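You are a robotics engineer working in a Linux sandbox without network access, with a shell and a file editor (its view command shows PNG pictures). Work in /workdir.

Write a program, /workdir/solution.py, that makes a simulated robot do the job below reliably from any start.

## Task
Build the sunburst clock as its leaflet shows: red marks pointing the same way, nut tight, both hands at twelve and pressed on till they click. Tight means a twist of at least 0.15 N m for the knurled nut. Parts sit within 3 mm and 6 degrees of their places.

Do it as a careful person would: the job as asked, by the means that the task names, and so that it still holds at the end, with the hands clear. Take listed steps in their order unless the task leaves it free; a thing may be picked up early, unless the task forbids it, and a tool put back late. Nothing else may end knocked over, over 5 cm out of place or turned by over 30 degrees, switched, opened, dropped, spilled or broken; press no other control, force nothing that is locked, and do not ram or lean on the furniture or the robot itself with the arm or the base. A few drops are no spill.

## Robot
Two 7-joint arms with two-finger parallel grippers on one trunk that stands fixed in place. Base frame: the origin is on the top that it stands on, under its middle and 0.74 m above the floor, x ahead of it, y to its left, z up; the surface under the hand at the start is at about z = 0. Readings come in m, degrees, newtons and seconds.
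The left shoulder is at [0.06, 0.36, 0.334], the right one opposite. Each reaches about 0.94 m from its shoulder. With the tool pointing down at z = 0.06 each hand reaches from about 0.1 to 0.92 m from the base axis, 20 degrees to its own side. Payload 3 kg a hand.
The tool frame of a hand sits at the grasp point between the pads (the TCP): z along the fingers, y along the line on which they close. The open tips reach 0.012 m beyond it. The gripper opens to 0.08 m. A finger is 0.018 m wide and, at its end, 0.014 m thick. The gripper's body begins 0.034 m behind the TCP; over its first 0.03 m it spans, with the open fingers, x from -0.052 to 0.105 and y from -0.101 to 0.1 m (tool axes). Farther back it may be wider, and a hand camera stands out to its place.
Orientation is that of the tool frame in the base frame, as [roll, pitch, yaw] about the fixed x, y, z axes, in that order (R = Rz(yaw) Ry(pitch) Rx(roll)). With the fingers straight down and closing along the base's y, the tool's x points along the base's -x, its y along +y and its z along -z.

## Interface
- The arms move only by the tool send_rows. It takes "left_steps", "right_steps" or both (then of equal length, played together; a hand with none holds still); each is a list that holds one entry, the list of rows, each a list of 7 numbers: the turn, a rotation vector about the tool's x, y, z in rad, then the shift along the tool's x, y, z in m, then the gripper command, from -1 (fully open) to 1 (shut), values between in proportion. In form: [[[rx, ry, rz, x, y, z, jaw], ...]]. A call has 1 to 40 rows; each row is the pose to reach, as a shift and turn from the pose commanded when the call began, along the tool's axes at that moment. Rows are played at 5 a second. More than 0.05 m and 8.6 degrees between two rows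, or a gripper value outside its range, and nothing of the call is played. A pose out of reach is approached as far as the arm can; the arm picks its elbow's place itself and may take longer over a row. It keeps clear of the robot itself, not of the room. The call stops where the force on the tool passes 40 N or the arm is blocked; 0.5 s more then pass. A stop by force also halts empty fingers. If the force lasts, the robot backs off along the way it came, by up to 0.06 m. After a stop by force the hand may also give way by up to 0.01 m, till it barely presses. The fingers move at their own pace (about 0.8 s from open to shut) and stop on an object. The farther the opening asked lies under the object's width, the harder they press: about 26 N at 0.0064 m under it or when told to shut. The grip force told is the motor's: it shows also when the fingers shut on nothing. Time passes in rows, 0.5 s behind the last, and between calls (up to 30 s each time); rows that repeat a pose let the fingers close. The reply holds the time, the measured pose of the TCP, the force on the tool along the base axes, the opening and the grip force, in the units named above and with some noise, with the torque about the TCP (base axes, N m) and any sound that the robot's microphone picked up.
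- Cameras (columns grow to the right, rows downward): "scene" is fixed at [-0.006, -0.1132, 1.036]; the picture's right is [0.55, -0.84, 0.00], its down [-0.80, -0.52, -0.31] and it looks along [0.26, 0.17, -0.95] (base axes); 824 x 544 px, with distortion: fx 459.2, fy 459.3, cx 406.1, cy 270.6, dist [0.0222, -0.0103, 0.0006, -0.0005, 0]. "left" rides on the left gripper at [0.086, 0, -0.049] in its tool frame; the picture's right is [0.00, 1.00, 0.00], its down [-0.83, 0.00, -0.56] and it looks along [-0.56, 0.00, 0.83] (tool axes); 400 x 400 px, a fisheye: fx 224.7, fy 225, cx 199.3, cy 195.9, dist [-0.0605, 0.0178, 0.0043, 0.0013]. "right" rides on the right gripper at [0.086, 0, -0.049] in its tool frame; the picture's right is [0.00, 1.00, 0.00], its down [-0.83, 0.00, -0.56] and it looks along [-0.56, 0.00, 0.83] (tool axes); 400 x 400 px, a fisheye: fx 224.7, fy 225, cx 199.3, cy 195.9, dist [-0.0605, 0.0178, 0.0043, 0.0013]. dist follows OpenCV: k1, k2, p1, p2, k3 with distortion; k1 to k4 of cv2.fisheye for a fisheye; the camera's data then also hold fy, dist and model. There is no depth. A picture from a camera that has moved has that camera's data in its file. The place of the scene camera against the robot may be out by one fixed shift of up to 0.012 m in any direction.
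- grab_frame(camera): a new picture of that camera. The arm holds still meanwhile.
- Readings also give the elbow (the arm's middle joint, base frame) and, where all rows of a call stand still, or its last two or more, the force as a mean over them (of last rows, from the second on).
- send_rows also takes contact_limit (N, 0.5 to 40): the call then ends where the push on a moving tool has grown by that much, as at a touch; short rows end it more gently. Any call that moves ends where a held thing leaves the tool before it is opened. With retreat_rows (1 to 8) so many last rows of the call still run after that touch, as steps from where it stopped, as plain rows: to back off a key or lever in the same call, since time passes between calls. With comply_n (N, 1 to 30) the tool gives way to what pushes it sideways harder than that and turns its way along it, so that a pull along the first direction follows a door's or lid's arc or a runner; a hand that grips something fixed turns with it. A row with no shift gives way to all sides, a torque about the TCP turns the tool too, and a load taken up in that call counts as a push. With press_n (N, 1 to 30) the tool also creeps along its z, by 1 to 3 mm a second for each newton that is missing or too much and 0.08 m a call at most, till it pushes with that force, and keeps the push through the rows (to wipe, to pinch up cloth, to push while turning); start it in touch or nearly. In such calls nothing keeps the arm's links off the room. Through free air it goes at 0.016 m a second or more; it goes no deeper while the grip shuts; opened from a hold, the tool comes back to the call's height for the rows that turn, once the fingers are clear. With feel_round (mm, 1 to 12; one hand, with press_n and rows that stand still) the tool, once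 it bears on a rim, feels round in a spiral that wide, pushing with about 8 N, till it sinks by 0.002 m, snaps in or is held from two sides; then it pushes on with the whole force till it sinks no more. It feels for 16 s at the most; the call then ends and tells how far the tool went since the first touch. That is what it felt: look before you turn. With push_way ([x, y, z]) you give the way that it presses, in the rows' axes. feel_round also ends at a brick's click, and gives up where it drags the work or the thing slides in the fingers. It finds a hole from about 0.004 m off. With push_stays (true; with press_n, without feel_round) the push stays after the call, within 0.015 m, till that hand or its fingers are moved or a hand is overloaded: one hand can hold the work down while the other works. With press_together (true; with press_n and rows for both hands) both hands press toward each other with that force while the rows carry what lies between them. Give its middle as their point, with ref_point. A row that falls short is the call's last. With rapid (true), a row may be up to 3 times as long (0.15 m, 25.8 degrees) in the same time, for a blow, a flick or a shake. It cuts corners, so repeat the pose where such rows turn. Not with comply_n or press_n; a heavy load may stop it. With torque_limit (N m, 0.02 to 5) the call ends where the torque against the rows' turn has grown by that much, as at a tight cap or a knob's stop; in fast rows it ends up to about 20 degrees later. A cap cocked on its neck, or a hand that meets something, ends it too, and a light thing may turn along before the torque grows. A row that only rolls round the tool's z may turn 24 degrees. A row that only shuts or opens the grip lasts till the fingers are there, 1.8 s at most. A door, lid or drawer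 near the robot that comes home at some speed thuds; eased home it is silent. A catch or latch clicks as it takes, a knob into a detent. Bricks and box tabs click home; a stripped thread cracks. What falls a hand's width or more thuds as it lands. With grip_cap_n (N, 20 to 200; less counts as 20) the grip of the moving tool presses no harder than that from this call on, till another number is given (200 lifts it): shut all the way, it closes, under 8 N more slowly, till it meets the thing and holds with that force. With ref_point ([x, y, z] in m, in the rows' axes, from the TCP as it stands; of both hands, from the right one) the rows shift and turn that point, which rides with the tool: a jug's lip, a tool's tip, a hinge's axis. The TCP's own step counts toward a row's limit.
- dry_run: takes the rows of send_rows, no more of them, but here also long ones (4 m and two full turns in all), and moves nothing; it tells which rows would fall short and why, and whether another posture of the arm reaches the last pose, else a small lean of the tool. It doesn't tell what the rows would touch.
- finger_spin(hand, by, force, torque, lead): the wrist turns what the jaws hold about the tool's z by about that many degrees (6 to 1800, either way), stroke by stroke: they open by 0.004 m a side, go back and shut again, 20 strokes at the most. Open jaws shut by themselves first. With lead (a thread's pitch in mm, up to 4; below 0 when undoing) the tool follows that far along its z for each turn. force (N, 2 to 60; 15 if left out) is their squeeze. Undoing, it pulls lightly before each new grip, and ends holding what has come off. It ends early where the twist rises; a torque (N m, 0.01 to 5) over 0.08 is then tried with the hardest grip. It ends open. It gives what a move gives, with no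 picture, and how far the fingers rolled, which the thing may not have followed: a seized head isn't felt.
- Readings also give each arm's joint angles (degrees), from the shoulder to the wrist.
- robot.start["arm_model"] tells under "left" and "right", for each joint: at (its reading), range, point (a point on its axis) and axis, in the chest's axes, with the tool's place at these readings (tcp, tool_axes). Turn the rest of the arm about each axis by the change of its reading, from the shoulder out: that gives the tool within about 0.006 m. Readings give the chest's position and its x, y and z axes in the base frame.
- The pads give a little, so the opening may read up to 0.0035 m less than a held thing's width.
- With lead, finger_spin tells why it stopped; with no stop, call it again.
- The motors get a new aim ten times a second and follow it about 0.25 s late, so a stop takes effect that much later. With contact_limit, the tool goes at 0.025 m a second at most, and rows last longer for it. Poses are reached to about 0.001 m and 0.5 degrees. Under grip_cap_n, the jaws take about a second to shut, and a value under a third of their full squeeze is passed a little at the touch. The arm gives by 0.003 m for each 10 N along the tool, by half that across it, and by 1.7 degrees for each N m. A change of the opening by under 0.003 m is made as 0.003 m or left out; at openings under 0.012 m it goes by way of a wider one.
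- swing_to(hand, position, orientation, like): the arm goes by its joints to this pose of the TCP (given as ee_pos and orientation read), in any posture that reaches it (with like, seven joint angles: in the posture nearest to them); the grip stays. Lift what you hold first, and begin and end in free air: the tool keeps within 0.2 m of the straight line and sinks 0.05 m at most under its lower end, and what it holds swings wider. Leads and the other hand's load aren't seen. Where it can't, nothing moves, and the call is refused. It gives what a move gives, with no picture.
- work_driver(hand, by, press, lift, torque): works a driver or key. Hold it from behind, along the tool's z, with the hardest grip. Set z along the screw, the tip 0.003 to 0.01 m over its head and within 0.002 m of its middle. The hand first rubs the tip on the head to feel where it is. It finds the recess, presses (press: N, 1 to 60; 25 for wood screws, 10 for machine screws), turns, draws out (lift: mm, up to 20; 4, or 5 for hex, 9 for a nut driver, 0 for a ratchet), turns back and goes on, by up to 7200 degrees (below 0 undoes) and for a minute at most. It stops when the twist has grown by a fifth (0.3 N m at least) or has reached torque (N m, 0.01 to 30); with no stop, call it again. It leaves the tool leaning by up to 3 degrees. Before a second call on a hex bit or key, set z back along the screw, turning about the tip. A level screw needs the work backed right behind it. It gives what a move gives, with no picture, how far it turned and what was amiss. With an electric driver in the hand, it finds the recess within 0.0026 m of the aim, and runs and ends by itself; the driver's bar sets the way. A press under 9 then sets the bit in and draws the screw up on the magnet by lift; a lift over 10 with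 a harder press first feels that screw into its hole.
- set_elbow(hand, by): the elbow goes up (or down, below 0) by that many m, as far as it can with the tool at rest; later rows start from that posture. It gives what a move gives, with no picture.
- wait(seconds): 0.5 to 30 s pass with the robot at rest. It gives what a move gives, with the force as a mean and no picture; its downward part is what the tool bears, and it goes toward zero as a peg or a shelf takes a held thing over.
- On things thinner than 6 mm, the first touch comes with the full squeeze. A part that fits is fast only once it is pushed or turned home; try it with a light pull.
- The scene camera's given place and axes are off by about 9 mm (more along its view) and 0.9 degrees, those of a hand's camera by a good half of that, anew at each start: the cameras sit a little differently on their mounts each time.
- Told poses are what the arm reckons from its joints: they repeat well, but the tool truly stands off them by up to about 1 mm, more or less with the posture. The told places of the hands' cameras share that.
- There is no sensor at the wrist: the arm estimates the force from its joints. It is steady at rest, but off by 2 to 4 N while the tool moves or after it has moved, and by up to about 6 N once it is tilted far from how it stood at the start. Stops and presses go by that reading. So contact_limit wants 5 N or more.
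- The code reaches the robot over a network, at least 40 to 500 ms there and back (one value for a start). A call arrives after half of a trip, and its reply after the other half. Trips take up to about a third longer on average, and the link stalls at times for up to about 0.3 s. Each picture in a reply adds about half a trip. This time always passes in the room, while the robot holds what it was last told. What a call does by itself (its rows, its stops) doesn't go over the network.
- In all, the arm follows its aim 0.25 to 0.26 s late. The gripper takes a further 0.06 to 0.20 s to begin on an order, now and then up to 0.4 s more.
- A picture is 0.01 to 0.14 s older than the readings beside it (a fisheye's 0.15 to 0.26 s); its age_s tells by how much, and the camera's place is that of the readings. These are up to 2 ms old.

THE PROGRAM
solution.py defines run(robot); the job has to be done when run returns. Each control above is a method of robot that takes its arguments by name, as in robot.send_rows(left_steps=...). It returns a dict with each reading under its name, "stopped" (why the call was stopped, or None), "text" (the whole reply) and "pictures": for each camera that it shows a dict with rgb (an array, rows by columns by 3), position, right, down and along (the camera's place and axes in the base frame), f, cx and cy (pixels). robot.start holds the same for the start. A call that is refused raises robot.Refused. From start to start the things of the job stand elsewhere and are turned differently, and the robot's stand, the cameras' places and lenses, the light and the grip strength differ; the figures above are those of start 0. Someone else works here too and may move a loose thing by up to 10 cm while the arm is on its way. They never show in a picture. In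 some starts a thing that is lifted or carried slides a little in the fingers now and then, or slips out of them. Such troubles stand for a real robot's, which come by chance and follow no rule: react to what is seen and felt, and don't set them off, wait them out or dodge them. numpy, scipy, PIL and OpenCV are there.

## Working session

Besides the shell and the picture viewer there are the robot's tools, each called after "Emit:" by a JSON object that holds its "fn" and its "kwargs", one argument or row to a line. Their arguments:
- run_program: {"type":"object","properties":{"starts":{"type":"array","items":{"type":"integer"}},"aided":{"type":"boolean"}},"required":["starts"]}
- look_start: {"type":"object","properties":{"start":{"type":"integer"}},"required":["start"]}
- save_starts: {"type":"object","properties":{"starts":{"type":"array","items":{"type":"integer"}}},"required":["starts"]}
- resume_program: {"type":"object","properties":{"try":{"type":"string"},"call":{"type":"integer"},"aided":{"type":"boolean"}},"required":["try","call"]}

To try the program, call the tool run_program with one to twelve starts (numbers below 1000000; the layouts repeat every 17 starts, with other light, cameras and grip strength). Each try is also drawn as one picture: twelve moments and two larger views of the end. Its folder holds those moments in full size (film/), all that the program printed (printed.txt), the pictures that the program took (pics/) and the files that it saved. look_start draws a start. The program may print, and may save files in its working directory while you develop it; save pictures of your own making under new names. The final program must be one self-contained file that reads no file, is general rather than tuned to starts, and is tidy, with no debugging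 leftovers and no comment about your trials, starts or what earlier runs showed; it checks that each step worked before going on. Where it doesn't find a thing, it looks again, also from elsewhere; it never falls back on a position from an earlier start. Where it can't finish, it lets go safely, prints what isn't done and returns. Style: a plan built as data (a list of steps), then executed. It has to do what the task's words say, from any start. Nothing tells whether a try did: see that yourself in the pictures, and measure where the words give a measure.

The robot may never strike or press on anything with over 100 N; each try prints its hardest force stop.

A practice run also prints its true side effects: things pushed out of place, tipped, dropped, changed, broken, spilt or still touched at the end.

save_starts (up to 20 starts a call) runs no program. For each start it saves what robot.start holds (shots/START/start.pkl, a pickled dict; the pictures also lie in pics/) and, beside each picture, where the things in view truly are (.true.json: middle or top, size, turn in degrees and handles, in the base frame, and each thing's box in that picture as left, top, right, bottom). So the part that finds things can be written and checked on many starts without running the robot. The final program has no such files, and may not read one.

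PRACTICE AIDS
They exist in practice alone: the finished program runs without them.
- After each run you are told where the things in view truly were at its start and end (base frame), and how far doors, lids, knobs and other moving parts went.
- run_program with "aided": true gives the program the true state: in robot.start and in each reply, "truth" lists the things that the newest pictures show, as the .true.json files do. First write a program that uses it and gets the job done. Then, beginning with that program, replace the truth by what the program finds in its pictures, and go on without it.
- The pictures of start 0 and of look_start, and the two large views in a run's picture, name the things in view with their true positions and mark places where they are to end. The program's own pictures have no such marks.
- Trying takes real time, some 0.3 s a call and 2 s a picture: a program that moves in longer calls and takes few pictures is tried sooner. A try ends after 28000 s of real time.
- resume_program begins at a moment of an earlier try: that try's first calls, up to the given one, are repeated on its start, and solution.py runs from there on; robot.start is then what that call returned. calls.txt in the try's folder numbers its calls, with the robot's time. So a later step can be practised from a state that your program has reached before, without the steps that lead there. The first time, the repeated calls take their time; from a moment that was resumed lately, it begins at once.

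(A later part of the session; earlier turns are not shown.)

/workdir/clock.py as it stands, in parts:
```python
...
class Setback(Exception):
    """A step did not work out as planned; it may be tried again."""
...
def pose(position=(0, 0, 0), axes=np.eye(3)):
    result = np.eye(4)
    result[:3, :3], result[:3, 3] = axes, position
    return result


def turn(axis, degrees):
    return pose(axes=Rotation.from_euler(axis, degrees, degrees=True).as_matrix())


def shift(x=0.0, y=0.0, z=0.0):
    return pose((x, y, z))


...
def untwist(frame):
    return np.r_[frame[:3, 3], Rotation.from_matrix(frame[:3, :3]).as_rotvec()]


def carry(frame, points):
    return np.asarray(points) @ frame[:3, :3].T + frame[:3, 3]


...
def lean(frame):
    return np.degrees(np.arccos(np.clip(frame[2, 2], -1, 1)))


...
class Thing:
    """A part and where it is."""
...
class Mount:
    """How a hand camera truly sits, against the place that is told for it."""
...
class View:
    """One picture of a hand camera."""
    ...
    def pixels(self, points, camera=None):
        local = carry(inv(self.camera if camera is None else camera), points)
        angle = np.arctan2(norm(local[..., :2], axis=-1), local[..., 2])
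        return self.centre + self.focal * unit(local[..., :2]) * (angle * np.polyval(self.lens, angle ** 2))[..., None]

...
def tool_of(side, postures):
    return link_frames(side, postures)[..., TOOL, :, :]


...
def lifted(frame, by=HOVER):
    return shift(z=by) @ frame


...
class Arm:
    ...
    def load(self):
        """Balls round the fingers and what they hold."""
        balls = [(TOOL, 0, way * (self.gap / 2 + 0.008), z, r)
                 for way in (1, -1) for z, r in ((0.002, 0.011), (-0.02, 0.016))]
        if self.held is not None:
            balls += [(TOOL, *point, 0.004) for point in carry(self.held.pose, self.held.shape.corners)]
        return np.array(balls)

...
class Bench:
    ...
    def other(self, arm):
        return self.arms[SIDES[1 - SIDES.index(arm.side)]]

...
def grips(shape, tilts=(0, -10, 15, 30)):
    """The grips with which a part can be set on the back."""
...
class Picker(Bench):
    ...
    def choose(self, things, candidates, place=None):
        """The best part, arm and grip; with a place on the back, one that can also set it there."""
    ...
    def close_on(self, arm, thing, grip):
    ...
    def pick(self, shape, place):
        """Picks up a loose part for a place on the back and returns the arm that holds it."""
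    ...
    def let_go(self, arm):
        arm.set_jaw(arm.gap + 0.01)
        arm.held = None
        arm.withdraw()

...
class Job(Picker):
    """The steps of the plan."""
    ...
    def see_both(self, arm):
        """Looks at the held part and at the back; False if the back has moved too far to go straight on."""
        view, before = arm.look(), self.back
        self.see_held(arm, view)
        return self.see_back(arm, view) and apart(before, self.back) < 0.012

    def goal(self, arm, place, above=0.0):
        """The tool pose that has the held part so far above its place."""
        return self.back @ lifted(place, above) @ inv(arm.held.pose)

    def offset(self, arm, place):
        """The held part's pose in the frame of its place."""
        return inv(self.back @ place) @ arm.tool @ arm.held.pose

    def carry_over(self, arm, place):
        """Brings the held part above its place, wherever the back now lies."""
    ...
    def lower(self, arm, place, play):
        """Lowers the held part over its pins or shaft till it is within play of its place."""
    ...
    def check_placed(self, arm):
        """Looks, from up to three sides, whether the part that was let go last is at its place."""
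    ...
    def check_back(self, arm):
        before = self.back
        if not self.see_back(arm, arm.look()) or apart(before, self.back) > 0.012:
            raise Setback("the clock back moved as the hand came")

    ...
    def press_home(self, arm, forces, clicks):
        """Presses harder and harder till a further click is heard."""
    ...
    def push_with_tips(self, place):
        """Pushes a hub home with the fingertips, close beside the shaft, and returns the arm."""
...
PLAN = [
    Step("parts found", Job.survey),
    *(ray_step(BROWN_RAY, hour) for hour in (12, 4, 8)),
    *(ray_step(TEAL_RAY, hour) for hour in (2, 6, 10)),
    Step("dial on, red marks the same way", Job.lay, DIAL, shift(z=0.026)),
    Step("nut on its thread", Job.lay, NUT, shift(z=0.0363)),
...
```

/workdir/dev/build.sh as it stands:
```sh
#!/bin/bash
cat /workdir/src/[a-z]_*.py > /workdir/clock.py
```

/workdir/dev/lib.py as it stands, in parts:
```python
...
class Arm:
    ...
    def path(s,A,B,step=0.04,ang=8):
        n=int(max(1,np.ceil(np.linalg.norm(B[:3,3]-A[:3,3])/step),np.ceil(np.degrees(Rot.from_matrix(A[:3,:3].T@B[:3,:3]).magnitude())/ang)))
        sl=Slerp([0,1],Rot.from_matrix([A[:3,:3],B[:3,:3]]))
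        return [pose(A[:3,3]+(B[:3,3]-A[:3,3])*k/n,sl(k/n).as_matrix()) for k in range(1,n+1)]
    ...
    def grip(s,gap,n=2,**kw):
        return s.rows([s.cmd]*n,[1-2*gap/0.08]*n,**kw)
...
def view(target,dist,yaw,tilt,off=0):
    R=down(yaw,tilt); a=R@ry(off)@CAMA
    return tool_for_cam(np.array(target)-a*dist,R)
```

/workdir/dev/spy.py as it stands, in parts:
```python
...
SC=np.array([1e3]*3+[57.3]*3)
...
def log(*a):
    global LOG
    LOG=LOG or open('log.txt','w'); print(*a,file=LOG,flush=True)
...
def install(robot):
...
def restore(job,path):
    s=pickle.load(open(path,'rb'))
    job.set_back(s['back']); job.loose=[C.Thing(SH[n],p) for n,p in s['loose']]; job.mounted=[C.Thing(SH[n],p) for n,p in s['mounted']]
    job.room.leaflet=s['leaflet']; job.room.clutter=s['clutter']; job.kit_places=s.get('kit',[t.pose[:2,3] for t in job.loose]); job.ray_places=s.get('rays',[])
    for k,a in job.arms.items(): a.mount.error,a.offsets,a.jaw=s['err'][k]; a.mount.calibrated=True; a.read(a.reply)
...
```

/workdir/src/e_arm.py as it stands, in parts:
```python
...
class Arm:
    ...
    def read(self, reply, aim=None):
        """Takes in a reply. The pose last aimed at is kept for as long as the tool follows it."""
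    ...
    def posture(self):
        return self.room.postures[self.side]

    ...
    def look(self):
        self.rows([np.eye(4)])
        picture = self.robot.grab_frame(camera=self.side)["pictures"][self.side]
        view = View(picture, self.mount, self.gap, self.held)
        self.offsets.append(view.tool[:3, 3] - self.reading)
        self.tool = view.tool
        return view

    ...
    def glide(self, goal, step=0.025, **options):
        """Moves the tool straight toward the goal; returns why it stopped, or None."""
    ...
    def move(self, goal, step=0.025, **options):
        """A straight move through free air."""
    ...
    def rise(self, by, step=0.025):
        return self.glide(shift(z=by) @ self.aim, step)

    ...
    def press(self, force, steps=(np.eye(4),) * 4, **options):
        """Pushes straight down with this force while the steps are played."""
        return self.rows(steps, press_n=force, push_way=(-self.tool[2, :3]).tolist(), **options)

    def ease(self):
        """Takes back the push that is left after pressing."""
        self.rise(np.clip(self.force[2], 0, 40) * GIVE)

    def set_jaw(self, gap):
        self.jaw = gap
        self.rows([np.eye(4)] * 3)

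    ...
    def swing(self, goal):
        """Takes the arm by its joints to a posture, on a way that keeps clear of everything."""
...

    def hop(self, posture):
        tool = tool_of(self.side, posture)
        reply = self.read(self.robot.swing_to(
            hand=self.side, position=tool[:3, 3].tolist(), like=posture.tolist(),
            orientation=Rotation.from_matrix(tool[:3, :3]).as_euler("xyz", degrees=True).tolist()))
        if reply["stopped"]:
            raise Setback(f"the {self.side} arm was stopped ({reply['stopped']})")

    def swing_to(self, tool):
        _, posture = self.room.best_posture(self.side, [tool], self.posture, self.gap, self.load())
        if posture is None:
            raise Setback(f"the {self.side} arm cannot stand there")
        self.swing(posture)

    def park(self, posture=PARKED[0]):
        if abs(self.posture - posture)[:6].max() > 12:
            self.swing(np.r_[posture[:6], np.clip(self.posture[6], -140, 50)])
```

```bash
cd /workdir && sed -n '/#475 lower/,/#484/p' runs/036_start17/log.txt | cut -c1-170; cat > dev/hubpics.py <<'EOF'
import sys,pickle; sys.path[:0]=['/workdir','/workdir/dev']
import clock as C, numpy as np, cv2
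tiles=[]
for run,ns in (('036_start17',None),('036_start18',None)):
    D=pickle.load(open(f'runs/{run}/fits.pkl','rb'))
    ns=sorted({f['views'][0] for f in D['fits'] if f['shape']=='minute hand' and f['held']})[-2:]
    for n in ns:
        v=D['views'][n]; m=C.Mount(); m.error=v['error']; m.calibrated=True; view=C.View(v['pic'],m,v['gap'])
        c=view.pixels(C.carry(view.tool,np.array([0.012,0,0.01]))).round().astype(int)
        im=np.asarray(v['pic']['rgb'])[max(c[1]-60,0):c[1]+70,c[0]-45:c[0]+45]
        im=(255*(im/255.)**0.6).astype(np.uint8)
        im=cv2.resize(im,None,fx=4,fy=4,interpolation=cv2.INTER_CUBIC); cv2.putText(im,f'{run[-2:]} {n}',(4,20),0,.7,(255,255,0),2); tiles.append(im)
cv2.imwrite('dev/hub.png',np.hstack(tiles)[...,::-1])
EOF
python dev/hubpics.py
```

```text
 #475 lower l {} z=73.2 F=[0.7, -0.8, 1.5] T=0.02 gap=0.0112/27.0 ['head pan, tilt: [-11.2, 69.9]']
 #476 lower l {'contact_limit': 6.0} z=70.6 F=[-0.5, -1.1, 2.3] T=0.06 gap=0.0112/26.8 ['head pan, tilt: [-11.2, 69.9]', 'stopped in row 5 (left hand): the force on the t
   offset [-0.03  0.53  6.89  0.33  0.28  0.49]
 #477 lower l {'press_n': 8} z=70.6 F=[-1.2, 0.3, 7.9] T=0.05 gap=0.0112/27.1 ['head pan, tilt: [-11.2, 69.9]']
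 #478 ease l {} z=70.5 F=[-0.7, -0.4, 2.1] T=0.05 gap=0.0112/27.0 ['head pan, tilt: [-11.2, 69.9]']
   offset [-0.31 -0.58  6.79  0.23  0.28  0.49]
 #479 lower l {'press_n': 8, 'feel_round': 2.0} z=64.1 F=[-1.5, -1.3, 3.5] T=0.04 gap=0.0112/27.3 ['the left tool went since the first touch: [0.0017, -0.0002, -0.0064]',
 #480 ease l {} z=65.0 F=[-0.7, -2.5, 1.6] T=-0.04 gap=0.0112/27.2 ['head pan, tilt: [-11.2, 69.9]']
   offset [-2.1  -0.    1.29  0.43  0.39  0.49]
 #481 look l {} z=65.0 F=[-1.0, -2.6, 1.6] T=-0.04 gap=0.0112/27.1 ['head pan, tilt: [-11.2, 69.9]']
   fit#482 fit_held minute hand q=0.68 n=68 d=[-0.6  -0.07  0.01 -0.03  0.18  0.27] at=[-3.82  0.48 15.96]
   fit#482 see_back clock back q=0.85 n=233 d=[0.18 0.43 0.3  0.08 0.01 0.03] at=[262.36 -26.38  -0.26]
   offset [-3.   -0.14  1.06  0.39  0.54  0.67]
 #483 press_on l {} z=65.0 F=[-0.9, -1.9, 1.3] T=-0.04 gap=0.0112/27.1 ['head pan, tilt: [-11.2, 69.9]']
 #484 press_home l {'press_n': 19} z=62.4 F=[-2.9, 2.8, 18.4] T=-0.04 gap=0.0112/26.8 ['head pan, tilt: [-11.2, 69.9]', 'heard: snap']
```

View /workdir/dev/hub.png

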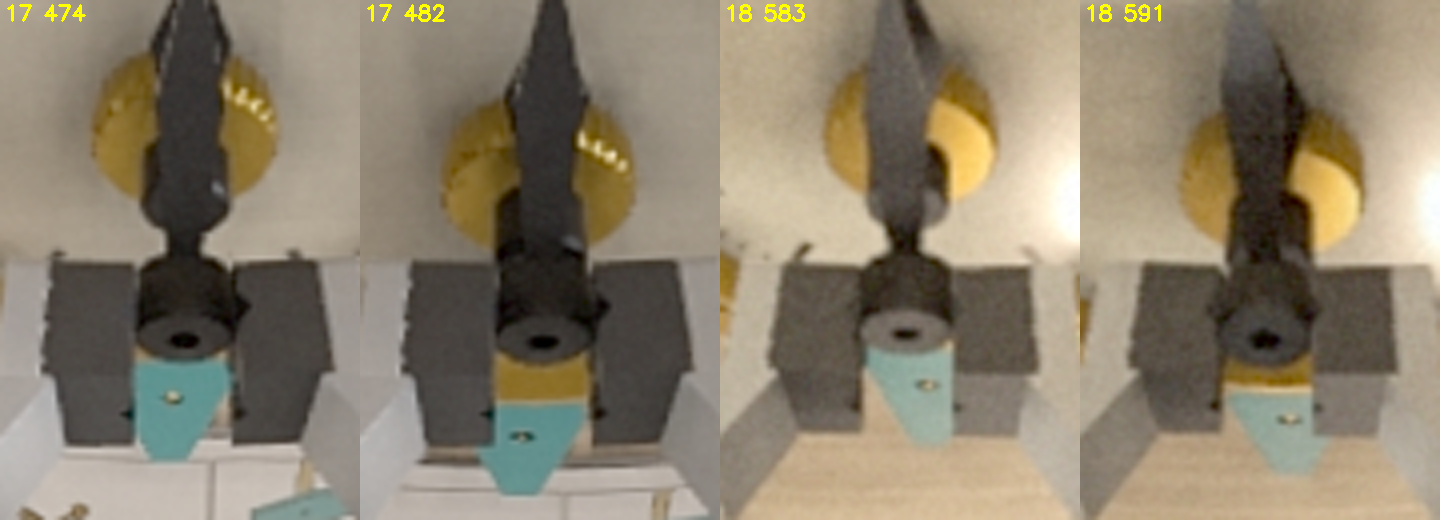

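```bash
cd /workdir && python - <<'EOF'
p='src/e_arm.py'; s=open(p).read()
a=s.index("    def hop(self, posture):"); b=s.index("    def swing_to(self, tool):")
s=s[:a]+'''    def hop(self, posture, halvings=3):
        """One swing; with a load, the robot may accept it only in shorter pieces."""
        tool = tool_of(self.side, posture)
        try:
            reply = self.read(self.robot.swing_to(
                hand=self.side, position=tool[:3, 3].tolist(), like=posture.tolist(),
                orientation=Rotation.from_matrix(tool[:3, :3]).as_euler("xyz", degrees=True).tolist()))
        except self.robot.Refused:
            if not halvings:
                raise
            self.hop((self.posture + posture) / 2, halvings - 1)
            return self.hop(posture, halvings - 1)
        if reply["stopped"]:
            raise Setback(f"the {self.side} arm was stopped ({reply['stopped']})")

'''+s[b:]
open(p,'w').write(s)
EOF
bash dev/build.sh
cat > dev/probe9.py <<'EOF'
import sys,pickle; sys.path[:0]=['/workdir','/workdir/dev']
import spy, clock as C, numpy as np
from spy import log,SC
MM=1e-3
def run(robot):
    s=spy.install(robot); job=C.Job(s)
    x=robot.start['right_ee_pos']; key=sorted((t['centre'][0] for t in robot.start['truth'] if t['name']=='clock back'))[0]
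    spy.restore(job,{0.25:'/workdir/runs/036_start17/state0.pkl',0.351:'/workdir/runs/036_start18/state0.pkl',0.301:'/workdir/runs/036_start21/state0.pkl',0.304:'/workdir/runs/036_start22/state0.pkl'}[key])
    for a in job.arms.values(): a.jaw=0.08; a.rise(0.05)
    def truth(): return [(t['name'][:10],t['centre'],t['yaw'],t['tilt']) for t in s.truth if t['name'] in('clock back','short hour hand','long minute hand')]
    try:
      for step in C.PLAN[10:12]:
        place=step.place; arm=job.pick(step.shape,place); job.carry_over(arm,place); entry=C.SHAFT_TOP-place[2,3]
        log('EXP',step.name,arm.side,'tilt',180-C.lean(arm.tool),'held',arm.held.pose[:3,3]*1e3)
        good=[]
        for dx,dy in [(d,0) for d in(0,-.7,-1.4,-2.1,-2.8,.7,1.4)]+[(None,d) for d in(-1.4,-.7,.7,1.4)]:
            if dx is None: dx=np.mean(good) if good else -1
            arm.move(job.goal(arm,place,entry+0.004),0.005,contact_limit=8); job.see_both(arm)
            aim=place@C.shift(dx*MM,dy*MM)
            arm.move(job.goal(arm,aim,entry+0.002))
            arm.glide(job.goal(arm,aim,-MM),MM,contact_limit=6)
            o1=C.untwist(C.inv(job.back@place)@arm.tool@arm.held.pose)*SC
            arm.press(8,[np.eye(4)]*12); F=job.back[:3,:3].T@arm.force
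            o2=C.untwist(C.inv(job.back@place)@arm.tool@arm.held.pose)*SC
            arm.ease()
            log('EXP',(round(dx,1),dy),'touch',o1[:3],'pressed',o2[:3],'F',F,'back',job.back[:3,3]*1e3,'held',arm.held.pose[:3,3]*1e3,round(C.lean(C.inv(job.back)@arm.tool@arm.held.pose),1))
            if o2[2]<3 and dy==0: good.append(dx)
            arm.rise(entry+0.004-job.offset(arm,place)[2,3],0.003)
        clicks=arm.clicks
        job.lower(arm,place,2.5*MM); job.press_home(arm,[19],clicks); clicked=arm.clicks>clicks
        job.let_go(arm); job.mounted.append(C.Thing(step.shape,place))
        if not clicked: arm=job.push_with_tips(place)
        job.check_placed(arm); log('EXP placed',truth())
        # turn it by 15 degrees and back
        for angle in (15,-15):
            part=job.mounted.pop(); thing=C.Thing(step.shape,job.back@part.pose)
            ch=job.choose([thing],C.grips(step.shape,(0,))); arm=ch.arm
            job.other(arm).park(ch.parked); arm.set_jaw(ch.grip.opening); arm.swing(ch.posture); job.check_back(arm); thing.pose=job.back@part.pose
            arm.move(C.lifted(thing.pose@ch.grip.tool,0.016),0.005,contact_limit=8)
            job.close_on(arm,thing,ch.grip)
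            for k in range(1,4): 
                arm.glide(thing.pose@C.turn('z',angle*k/3)@ch.grip.tool); arm.look(); log('EXP turned',angle*k/3,arm.reply[arm.side+'_ft_torque'],truth())
            job.let_go(arm); part.pose=part.pose@C.turn('z',angle); job.mounted.append(part); arm.look(); log('EXP released',truth())
    except Exception:
        import traceback; traceback.print_exc(file=sys.stdout)
    s.save()
EOF
cat > solution.py <<'EOF'
import sys; sys.path[:0]=['/workdir','/workdir/dev']
import probe9
def run(robot): probe9.run(robot)
EOF
```

```text
(no output)
```

Emit:
{"fn": "run_program", "kwargs": {
  "starts": [17,18],
  "aided": true
}}

```text
start 17: the program ran to its end; ended at 501 s after 330 calls; force stops 0; side effects: clock hour is still touched; picture: runs/042_start17/film.png
truly, at the start (base frame, m): clock back middle [0.25, -0.027, 0.028], turned 96.0 degrees; long brown ray middle [0.166, 0.268, 0.014], turned 89.0 degrees; long brown ray middle [0.26, 0.27, 0.014], turned 91.0 degrees; long brown ray middle [0.353, 0.272, 0.014], turned 93.0 degrees; short teal ray middle [0.213, 0.255, 0.014], turned 89.0 degrees; short teal ray middle [0.307, 0.257, 0.014], turned 91.0 degrees; short teal ray middle [0.401, 0.26, 0.014], turned 93.0 degrees; clock dial middle [0.284, -0.364, 0.007], turned 48.0 degrees; knurled nut middle [0.221, -0.244, 0.005], turned 174.0 degrees; short hour hand middle [0.002, -0.122, 0.005], turned 16.0 degrees; long minute hand middle [0.052, -0.217, 0.005], turned -55.0 degrees; clock leaflet middle [0.518, -0.062, 0.133], turned -88.0 degrees; tree leaflet middle [0.574, 0.68, 0.133], turned -90.0 degrees; medium tree tier middle [0.345, 0.535, 0.031], turned -108.0 degrees; ray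 rest middle [0.281, 0.262, 0.005], turned -89.0 degrees
truly, at the end (base frame, m): clock back middle [0.255, -0.027, 0.028], turned 84.0 degrees; long brown ray middle [0.166, 0.268, 0.014], turned 89.0 degrees; long brown ray middle [0.26, 0.27, 0.014], turned 91.0 degrees; long brown ray middle [0.353, 0.272, 0.014], turned 93.0 degrees; short teal ray middle [0.213, 0.255, 0.014], turned 89.0 degrees; short teal ray middle [0.307, 0.257, 0.014], turned 91.0 degrees; short teal ray middle [0.401, 0.26, 0.014], turned 93.0 degrees; clock dial middle [0.284, -0.365, 0.007], turned 48.0 degrees; knurled nut middle [0.221, -0.244, 0.005], turned 174.0 degrees; short hour hand middle [0.252, -0.026, 0.044], turned 83.0 degrees; long minute hand middle [0.234, -0.042, 0.02], turned -113.0 degrees; clock leaflet middle [0.518, -0.062, 0.133], turned -88.0 degrees; ray rest middle [0.281, 0.262, 0.005], turned -89.0 degrees; star middle [0.19, 0.4, 0.035], turned -90.0 degrees
Traceback (most recent call last):
  File "/workdir/clock.py", line 833, in rows
    reply = self.robot.send_rows(**{self.side + "_steps": [rows]}, **options)
  File "/workdir/dev/spy.py", line 18, in call
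    try: r=f(**kw)
           ~^^^^^^
Refused: 34 is not a number from 1 to 30

During handling of the above exception, another exception occurred:

Traceback (most recent call last):
  File "/workdir/dev/probe9.py", line 32, in run
    if not clicked: arm=job.push_with_tips(place)
                        ~~~~~~~~~~~~~~~~~~^^^^^^^
  File "/workdir/clock.py", line 1728, in push_with_tips
    height = self.press_home(arm, TIP_PRESSES, clicks)
  File "/workdir/clock.py", line 1710, in press_home
    arm.press(force, [np.eye(4)] * 6)
    ~~~~~~~~~^^^^^^^^^^^^^^^^^^^^^^^^
  File "/workdir/clock.py", line 867, in press
    return self.rows(steps, press_n=force, push_way=(-self.tool[2, :3]).tolist(), **options)
           ~~~~~~~~~^^^^^^^^^^^^^^^^^^^^^^^^^^^^^^^^^^^^^^^^^^^^^^^^^^^^^^^^^^^^^^^^^^^^^^^^
  File "/workdir/clock.py", line 835, in rows
    raise Setback(f"the {self.side} arm refused a move ({refusal})")
clock.Setback: the left arm refused a move (34 is not a number from 1 to 30)

start 18: the program ran to its end; ended at 215 s after 142 calls; force stops 0; side effects: none; picture: runs/042_start18/film.png
truly, at the start (base frame, m): clock back middle [0.351, 0.135, 0.028], turned -98.0 degrees; long brown ray middle [0.247, 0.404, 0.014], turned 97.0 degrees; long brown ray middle [0.339, 0.419, 0.014], turned 99.0 degrees; long brown ray middle [0.431, 0.434, 0.014], turned 101.0 degrees; short teal ray middle [0.295, 0.398, 0.014], turned 97.0 degrees; short teal ray middle [0.388, 0.413, 0.014], turned 99.0 degrees; short teal ray middle [0.48, 0.428, 0.014], turned 101.0 degrees; clock dial middle [0.409, -0.141, 0.007], turned -68.0 degrees; knurled nut middle [0.284, -0.172, 0.005], turned -100.0 degrees; short hour hand middle [0.234, -0.076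, 0.005], turned 9.0 degrees; long minute hand middle [0.079, -0.2, 0.005], turned 18.0 degrees; clock leaflet middle [0.615, 0.105, 0.133], turned -90.0 degrees; ray rest middle [0.361, 0.413, 0.005], turned -81.0 degrees; star middle [0.24, 0.55, 0.035], turned -90.0 degrees; yellow peg light middle [0.259, 0.597, 0.025], turned -150.0 degrees; red peg light middle [0.221, 0.597, 0.025], turned -150.0 degrees
truly, at the end (base frame, m): clock back middle [0.352, 0.138, 0.028], turned -98.0 degrees; long brown ray middle [0.339, 0.419, 0.014], turned 99.0 degrees; long brown ray middle [0.431, 0.434, 0.014], turned 101.0 degrees; short teal ray middle [0.295, 0.398, 0.014], turned 97.0 degrees; short teal ray middle [0.388, 0.413, 0.014], turned 99.0 degrees; short teal ray middle [0.48, 0.428, 0.014], turned 101.0 degrees; clock dial middle [0.409, -0.141, 0.007], turned -68.0 degrees; knurled nut middle [0.284, -0.172, 0.005], turned -100.0 degrees; short hour hand middle [0.356, 0.138, 0.044], turned -98.0 degrees; long minute hand middle [0.079, -0.2, 0.005], turned 18.0 degrees; clock leaflet middle [0.615, 0.105, 0.133], turned -90.0 degrees; ray rest middle [0.361, 0.413, 0.005], turned -81.0 degrees; star middle [0.24, 0.55, 0.035], turned -90.0 degrees
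Traceback (most recent call last):
  File "/workdir/dev/probe9.py", line 33, in run
    job.check_placed(arm); log('EXP placed',truth())
    ~~~~~~~~~~~~~~~~^^^^^
  File "/workdir/clock.py", line 1571, in check_placed
    raise Setback(f"the {part.shape.name} is not at its place")
clock.Setback: the hour hand is not at its place
```

```bash
cd /workdir && for k in 17 18; do echo "## $k"; grep -E "^EXP|heard|in_place" runs/042_start$k/log.txt | cut -c1-250; done
```

```text
## 17
EXP hour hand at twelve left tilt 14.912825791142296 held [-3.44  0.46 14.46]
EXP (0, 0) touch [-0.5   0.05 10.16] pressed [-0.69  0.17 10.16] F [ 2.3  -3.21  9.91] back [261.59 -26.14  -0.42] held [-3.39  0.47 14.47] 0.5
EXP (-0.7, 0) touch [-0.14  0.24  9.1 ] pressed [0.07 0.2  1.9 ] F [ 3.06 -1.58  7.61] back [261.61 -26.11  -0.37] held [-3.47  0.46 14.45] 0.4
EXP (-1.4, 0) touch [-1.62  0.18 17.88] pressed [-1.71  0.29 17.68] F [ 3.   -4.29  7.21] back [262.03 -26.57  -0.58] held [-3.44  0.56 14.46] 0.4
EXP (-2.1, 0) touch [-3.17  0.3  17.32] pressed [-3.35  0.52 17.32] F [ 0.66 -3.46  7.01] back [262.01 -26.45  -0.17] held [-3.58  0.54 14.43] 0.6
EXP (-2.8, 0) touch [-2.87  0.38 17.29] pressed [-2.96  0.49 17.29] F [ 2.57 -1.43  7.11] back [262.14 -26.49  -0.37] held [-3.52  0.51 14.45] 0.5
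EXP (0.7, 0) touch [0.52 0.28 9.76] pressed [0.32 0.18 1.96] F [ 2.96 -3.58  8.51] back [262.05 -26.61  -0.61] held [-3.59  0.48 14.43] 0.5
EXP (1.4, 0) touch [1.46 0.72 9.95] pressed [1.37 0.83 9.94] F [ 0.24 -2.71  7.81] back [261.88 -26.69  -0.5 ] held [-3.56  0.48 14.44] 0.4
EXP (np.float64(0.0), -1.4) touch [ 0.36 -0.82  8.69] pressed [-0.18 -0.97  1.99] F [ 0.62 -1.85  8.2 ] back [261.84 -26.79  -0.55] held [-3.6   0.54 14.43] 0.5
EXP (np.float64(0.0), -0.7) touch [-0.02 -0.31  8.62] pressed [ 0.12 -0.03  1.62] F [ 2.11 -2.    8.01] back [261.69 -25.89  -0.47] held [-3.58  0.59 14.44] 0.4
EXP (np.float64(0.0), 0.7) touch [-0.26  0.88 10.14] pressed [-0.35  0.99 10.04] F [ 2.59 -2.23  8.81] back [261.87 -26.12  -0.5 ] held [-3.6   0.56 14.44] 0.6
EXP (np.float64(0.0), 1.4) touch [-0.49  1.45 10.09] pressed [-0.58  1.53  9.99] F [ 1.71 -2.05  8.71] back [261.78 -26.04  -0.45] held [-3.54  0.54 14.45] 0.5
 #129 press_home l {'press_n': 19} z=54.3 F=[-5.9, 6.5, 18.8] T=0.25 gap=0.0111/27.0 ['head pan, tilt: [-11.2, 69.9]', 'heard: snap']
   fit#134 in_place hour hand q=0.55 n=56 d=[ 0.08 -0.11 -0.43 -0.55  0.4  -0.51] at=[262.39 -26.6   38.1 ]
EXP placed [('clock back', [0.251, -0.028, 0.028], 96.0, 0), ('short hour', [0.247, -0.028, 0.044], 95.0, 0), ('long minut', [0.052, -0.217, 0.005], -55.0, 0)]
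EXP turned 5.0 [-0.22, -0.35, 0.07] [('clock back', [0.251, -0.027, 0.028], 96.0, 0), ('short hour', [0.247, -0.028, 0.044], 95.0, 0), ('long minut', [0.052, -0.217, 0.005], -55.0, 0)]
EXP turned 10.0 [-0.09, -0.18, 0.12] [('clock back', [0.251, -0.027, 0.028], 96.0, 0), ('short hour', [0.247, -0.028, 0.044], 95.0, 0), ('long minut', [0.052, -0.217, 0.005], -55.0, 0)]
EXP turned 15.0 [-0.29, 0.0, 0.13] [('clock back', [0.251, -0.028, 0.028], 96.0, 0), ('short hour', [0.247, -0.028, 0.044], 96.0, 0), ('long minut', [0.052, -0.217, 0.005], -55.0, 0)]
EXP released [('clock back', [0.251, -0.028, 0.028], 96.0, 0), ('short hour', [0.247, -0.028, 0.044], 96.0, 0), ('long minut', [0.052, -0.217, 0.005], -55.0, 0)]
EXP turned -5.0 [-0.17, -0.13, 0.13] [('clock back', [0.251, -0.027, 0.028], 93.0, 0), ('short hour', [0.247, -0.027, 0.044], 92.0, 0), ('long minut', [0.052, -0.217, 0.005], -55.0, 0)]
EXP turned -10.0 [-0.03, 0.01, 0.02] [('clock back', [0.251, -0.026, 0.028], 88.0, 0), ('short hour', [0.247, -0.026, 0.044], 87.0, 0), ('long minut', [0.052, -0.217, 0.005], -55.0, 0)]
EXP turned -15.0 [-0.17, -0.2, 0.12] [('clock back', [0.251, -0.025, 0.028], 84.0, 0), ('short hour', [0.247, -0.025, 0.044], 83.0, 0), ('long minut', [0.052, -0.217, 0.005], -55.0, 0)]
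EXP released [('clock back', [0.251, -0.025, 0.028], 84.0, 0), ('short hour', [0.247, -0.025, 0.044], 83.0, 0), ('long minut', [0.052, -0.217, 0.005], -55.0, 0)]
EXP minute hand at twelve left tilt 0.0 held [ 0.12  0.33 12.59]
EXP (0, 0) touch [-0.9   0.45  8.84] pressed [-1.04  0.73  8.84] F [ 1.09 -1.56  8.8 ] back [262.16 -26.94  -0.36] held [ 0.29  0.44 12.59] 0.4
EXP (-0.7, 0) touch [-1.04 -0.12  8.99] pressed [-1.27  0.16  8.89] F [ 3.32 -0.8   8.1 ] back [262.11 -26.96  -0.34] held [ 0.3   0.57 12.6 ] 0.4
EXP (-1.4, 0) touch [-0.89  0.07  8.95] pressed [-1.   -0.02  8.95] F [ 3.55 -1.98  7.91] back [262.   -27.1   -0.44] held [ 0.24  0.5  12.6 ] 0.4
EXP (-2.1, 0) touch [-2.52  0.06  8.97] pressed [-2.77  0.26  8.97] F [3.   1.07 6.29] back [262.17 -27.12  -0.49] held [ 0.15  0.43 12.6 ] 0.4
EXP (-2.8, 0) touch [-1.92 -0.09  8.87] pressed [-2.35  0.17  8.57] F [ 3.76 -1.14 10.2 ] back [262.16 -27.04  -0.32] held [ 0.31  0.5  12.6 ] 0.4
EXP (0.7, 0) touch [0.99 0.71 8.56] pressed [ 0.57 -0.06  3.87] F [1.53 0.69 2.8 ] back [262.27 -27.36  -0.29] held [-0.06  0.64 12.6 ] 0.6
EXP (1.4, 0) touch [ 1.65 -0.43  6.73] pressed [ 1.39 -0.13  6.73] F [ 0.88 -1.49  7.21] back [261.84 -27.52  -0.58] held [-3.88  0.6  15.02] 0.5
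EXP (-1, -1.4) touch [-0.95 -2.07  6.15] pressed [-1.19 -1.8   6.15] F [ 3.13 -2.72 10.41] back [261.89 -27.59  -0.28] held [-3.82  0.62 15.02] 0.5
EXP (-1, -0.7) touch [-0.24 -0.36  6.32] pressed [-0.49 -0.15  6.33] F [ 2.49 -1.4   7.1 ] back [261.73 -27.78  -0.38] held [-3.89  0.55 15.02] 0.5
EXP (-1, 0.7) touch [-1.58  0.71  6.28] pressed [-1.64  1.01  6.29] F [ 3.58 -3.08  9.51] back [261.81 -27.79  -0.23] held [-3.95  0.56 15.01] 0.4
EXP (-1, 1.4) touch [-1.4   0.75  6.17] pressed [-1.56  1.04  6.18] F [ 2.49 -3.2   9.91] back [261.86 -27.84  -0.29] held [-3.88  0.6  15.01] 0.4
## 18
EXP hour hand at twelve left tilt 0.0 held [-0.78  0.23 13.44]
EXP (0, 0) touch [-0.27  0.64  0.93] pressed [0.3  0.28 0.43] F [-1.72  0.09  7.9 ] back [340.65 135.67   0.75] held [-0.77  0.22 13.44] 0.4
EXP (-0.7, 0) touch [-0.8  -0.14  7.92] pressed [-0.82 -0.05 -0.18] F [-0.27  0.58  6.8 ] back [341.05 135.88   0.74] held [-1.63  0.18 13.41] 0.4
EXP (-1.4, 0) touch [-1.61 -0.38  7.16] pressed [-1.67 -0.59 -0.44] F [-0.38  1.37  6.9 ] back [341.49 135.86   0.85] held [-2.4   0.11 13.38] 0.5
EXP (-2.1, 0) touch [-2.32 -0.31 -0.25] pressed [-2.05 -0.7  -0.66] F [-1.06  1.88  6.4 ] back [341.55 135.94   0.81] held [-2.95  0.   13.36] 0.5
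EXP (-2.8, 0) touch [-3.48  0.73  7.66] pressed [-2.88  0.17 -1.25] F [-0.56 -0.27  6.7 ] back [341.75 136.37   0.9 ] held [-3.3  -0.04 13.34] 0.4
EXP (0.7, 0) touch [ 0.92  0.39 14.37] pressed [ 1.65  0.26 13.87] F [-2.05  0.23  7.9 ] back [341.63 137.08   0.6 ] held [-4.44 -0.27 13.29] 0.5
EXP (1.4, 0) touch [ 0.83  0.24 16.09] pressed [ 1.25  0.25 15.19] F [-0.28  2.9   9.9 ] back [341.5  136.61   0.7 ] held [-3.56 -0.08 11.29] 0.7
EXP (np.float64(-1.4), -1.4) touch [-1.8  -0.56 -0.54] pressed [-1.65 -0.76 -0.74] F [0.31 0.75 7.6 ] back [341.55 136.71   0.76] held [-3.39 -0.02 11.33] 0.4
EXP (np.float64(-1.4), -0.7) touch [-0.85 -1.07  7.45] pressed [-1.22 -1.04 -0.65] F [1.3 2.4 9.3] back [341.73 136.47   0.81] held [-3.37 -0.02 11.33] 0.5
EXP (np.float64(-1.4), 0.7) touch [-0.97  0.61  7.81] pressed [-0.85  0.5   7.81] F [0.36 0.35 5.7 ] back [342.17 135.93   0.65] held [-3.35  0.1  11.34] 0.4
EXP (np.float64(-1.4), 1.4) touch [-1.09  1.83 15.23] pressed [-0.96  1.82 15.23] F [1.14 1.37 8.9 ] back [342.19 135.98   0.74] held [-3.35  0.06 11.33] 0.4
 #130 press_home l {'press_n': 19} z=48.4 F=[-0.4, -1.4, 18.9] T=0.13 gap=0.0112/25.5 ['heard: snap']
   fit#135 in_place hour hand q=0.32 n=56 d=[-0.56 -0.01 -0.26  0.28  0.22 -0.32] at=[341.06 139.56  39.49]
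   fit#139 in_place hour hand q=0.22 n=54 d=[ 0.35  0.41 -0.11 -0.13  0.26  0.62] at=[342.27 139.95  39.42]
   fit#142 in_place hour hand q=0.30 n=56 d=[ 0.   -0.06  0.17 -0.24 -0.17 -0.04] at=[341.93 139.56  39.66]
```

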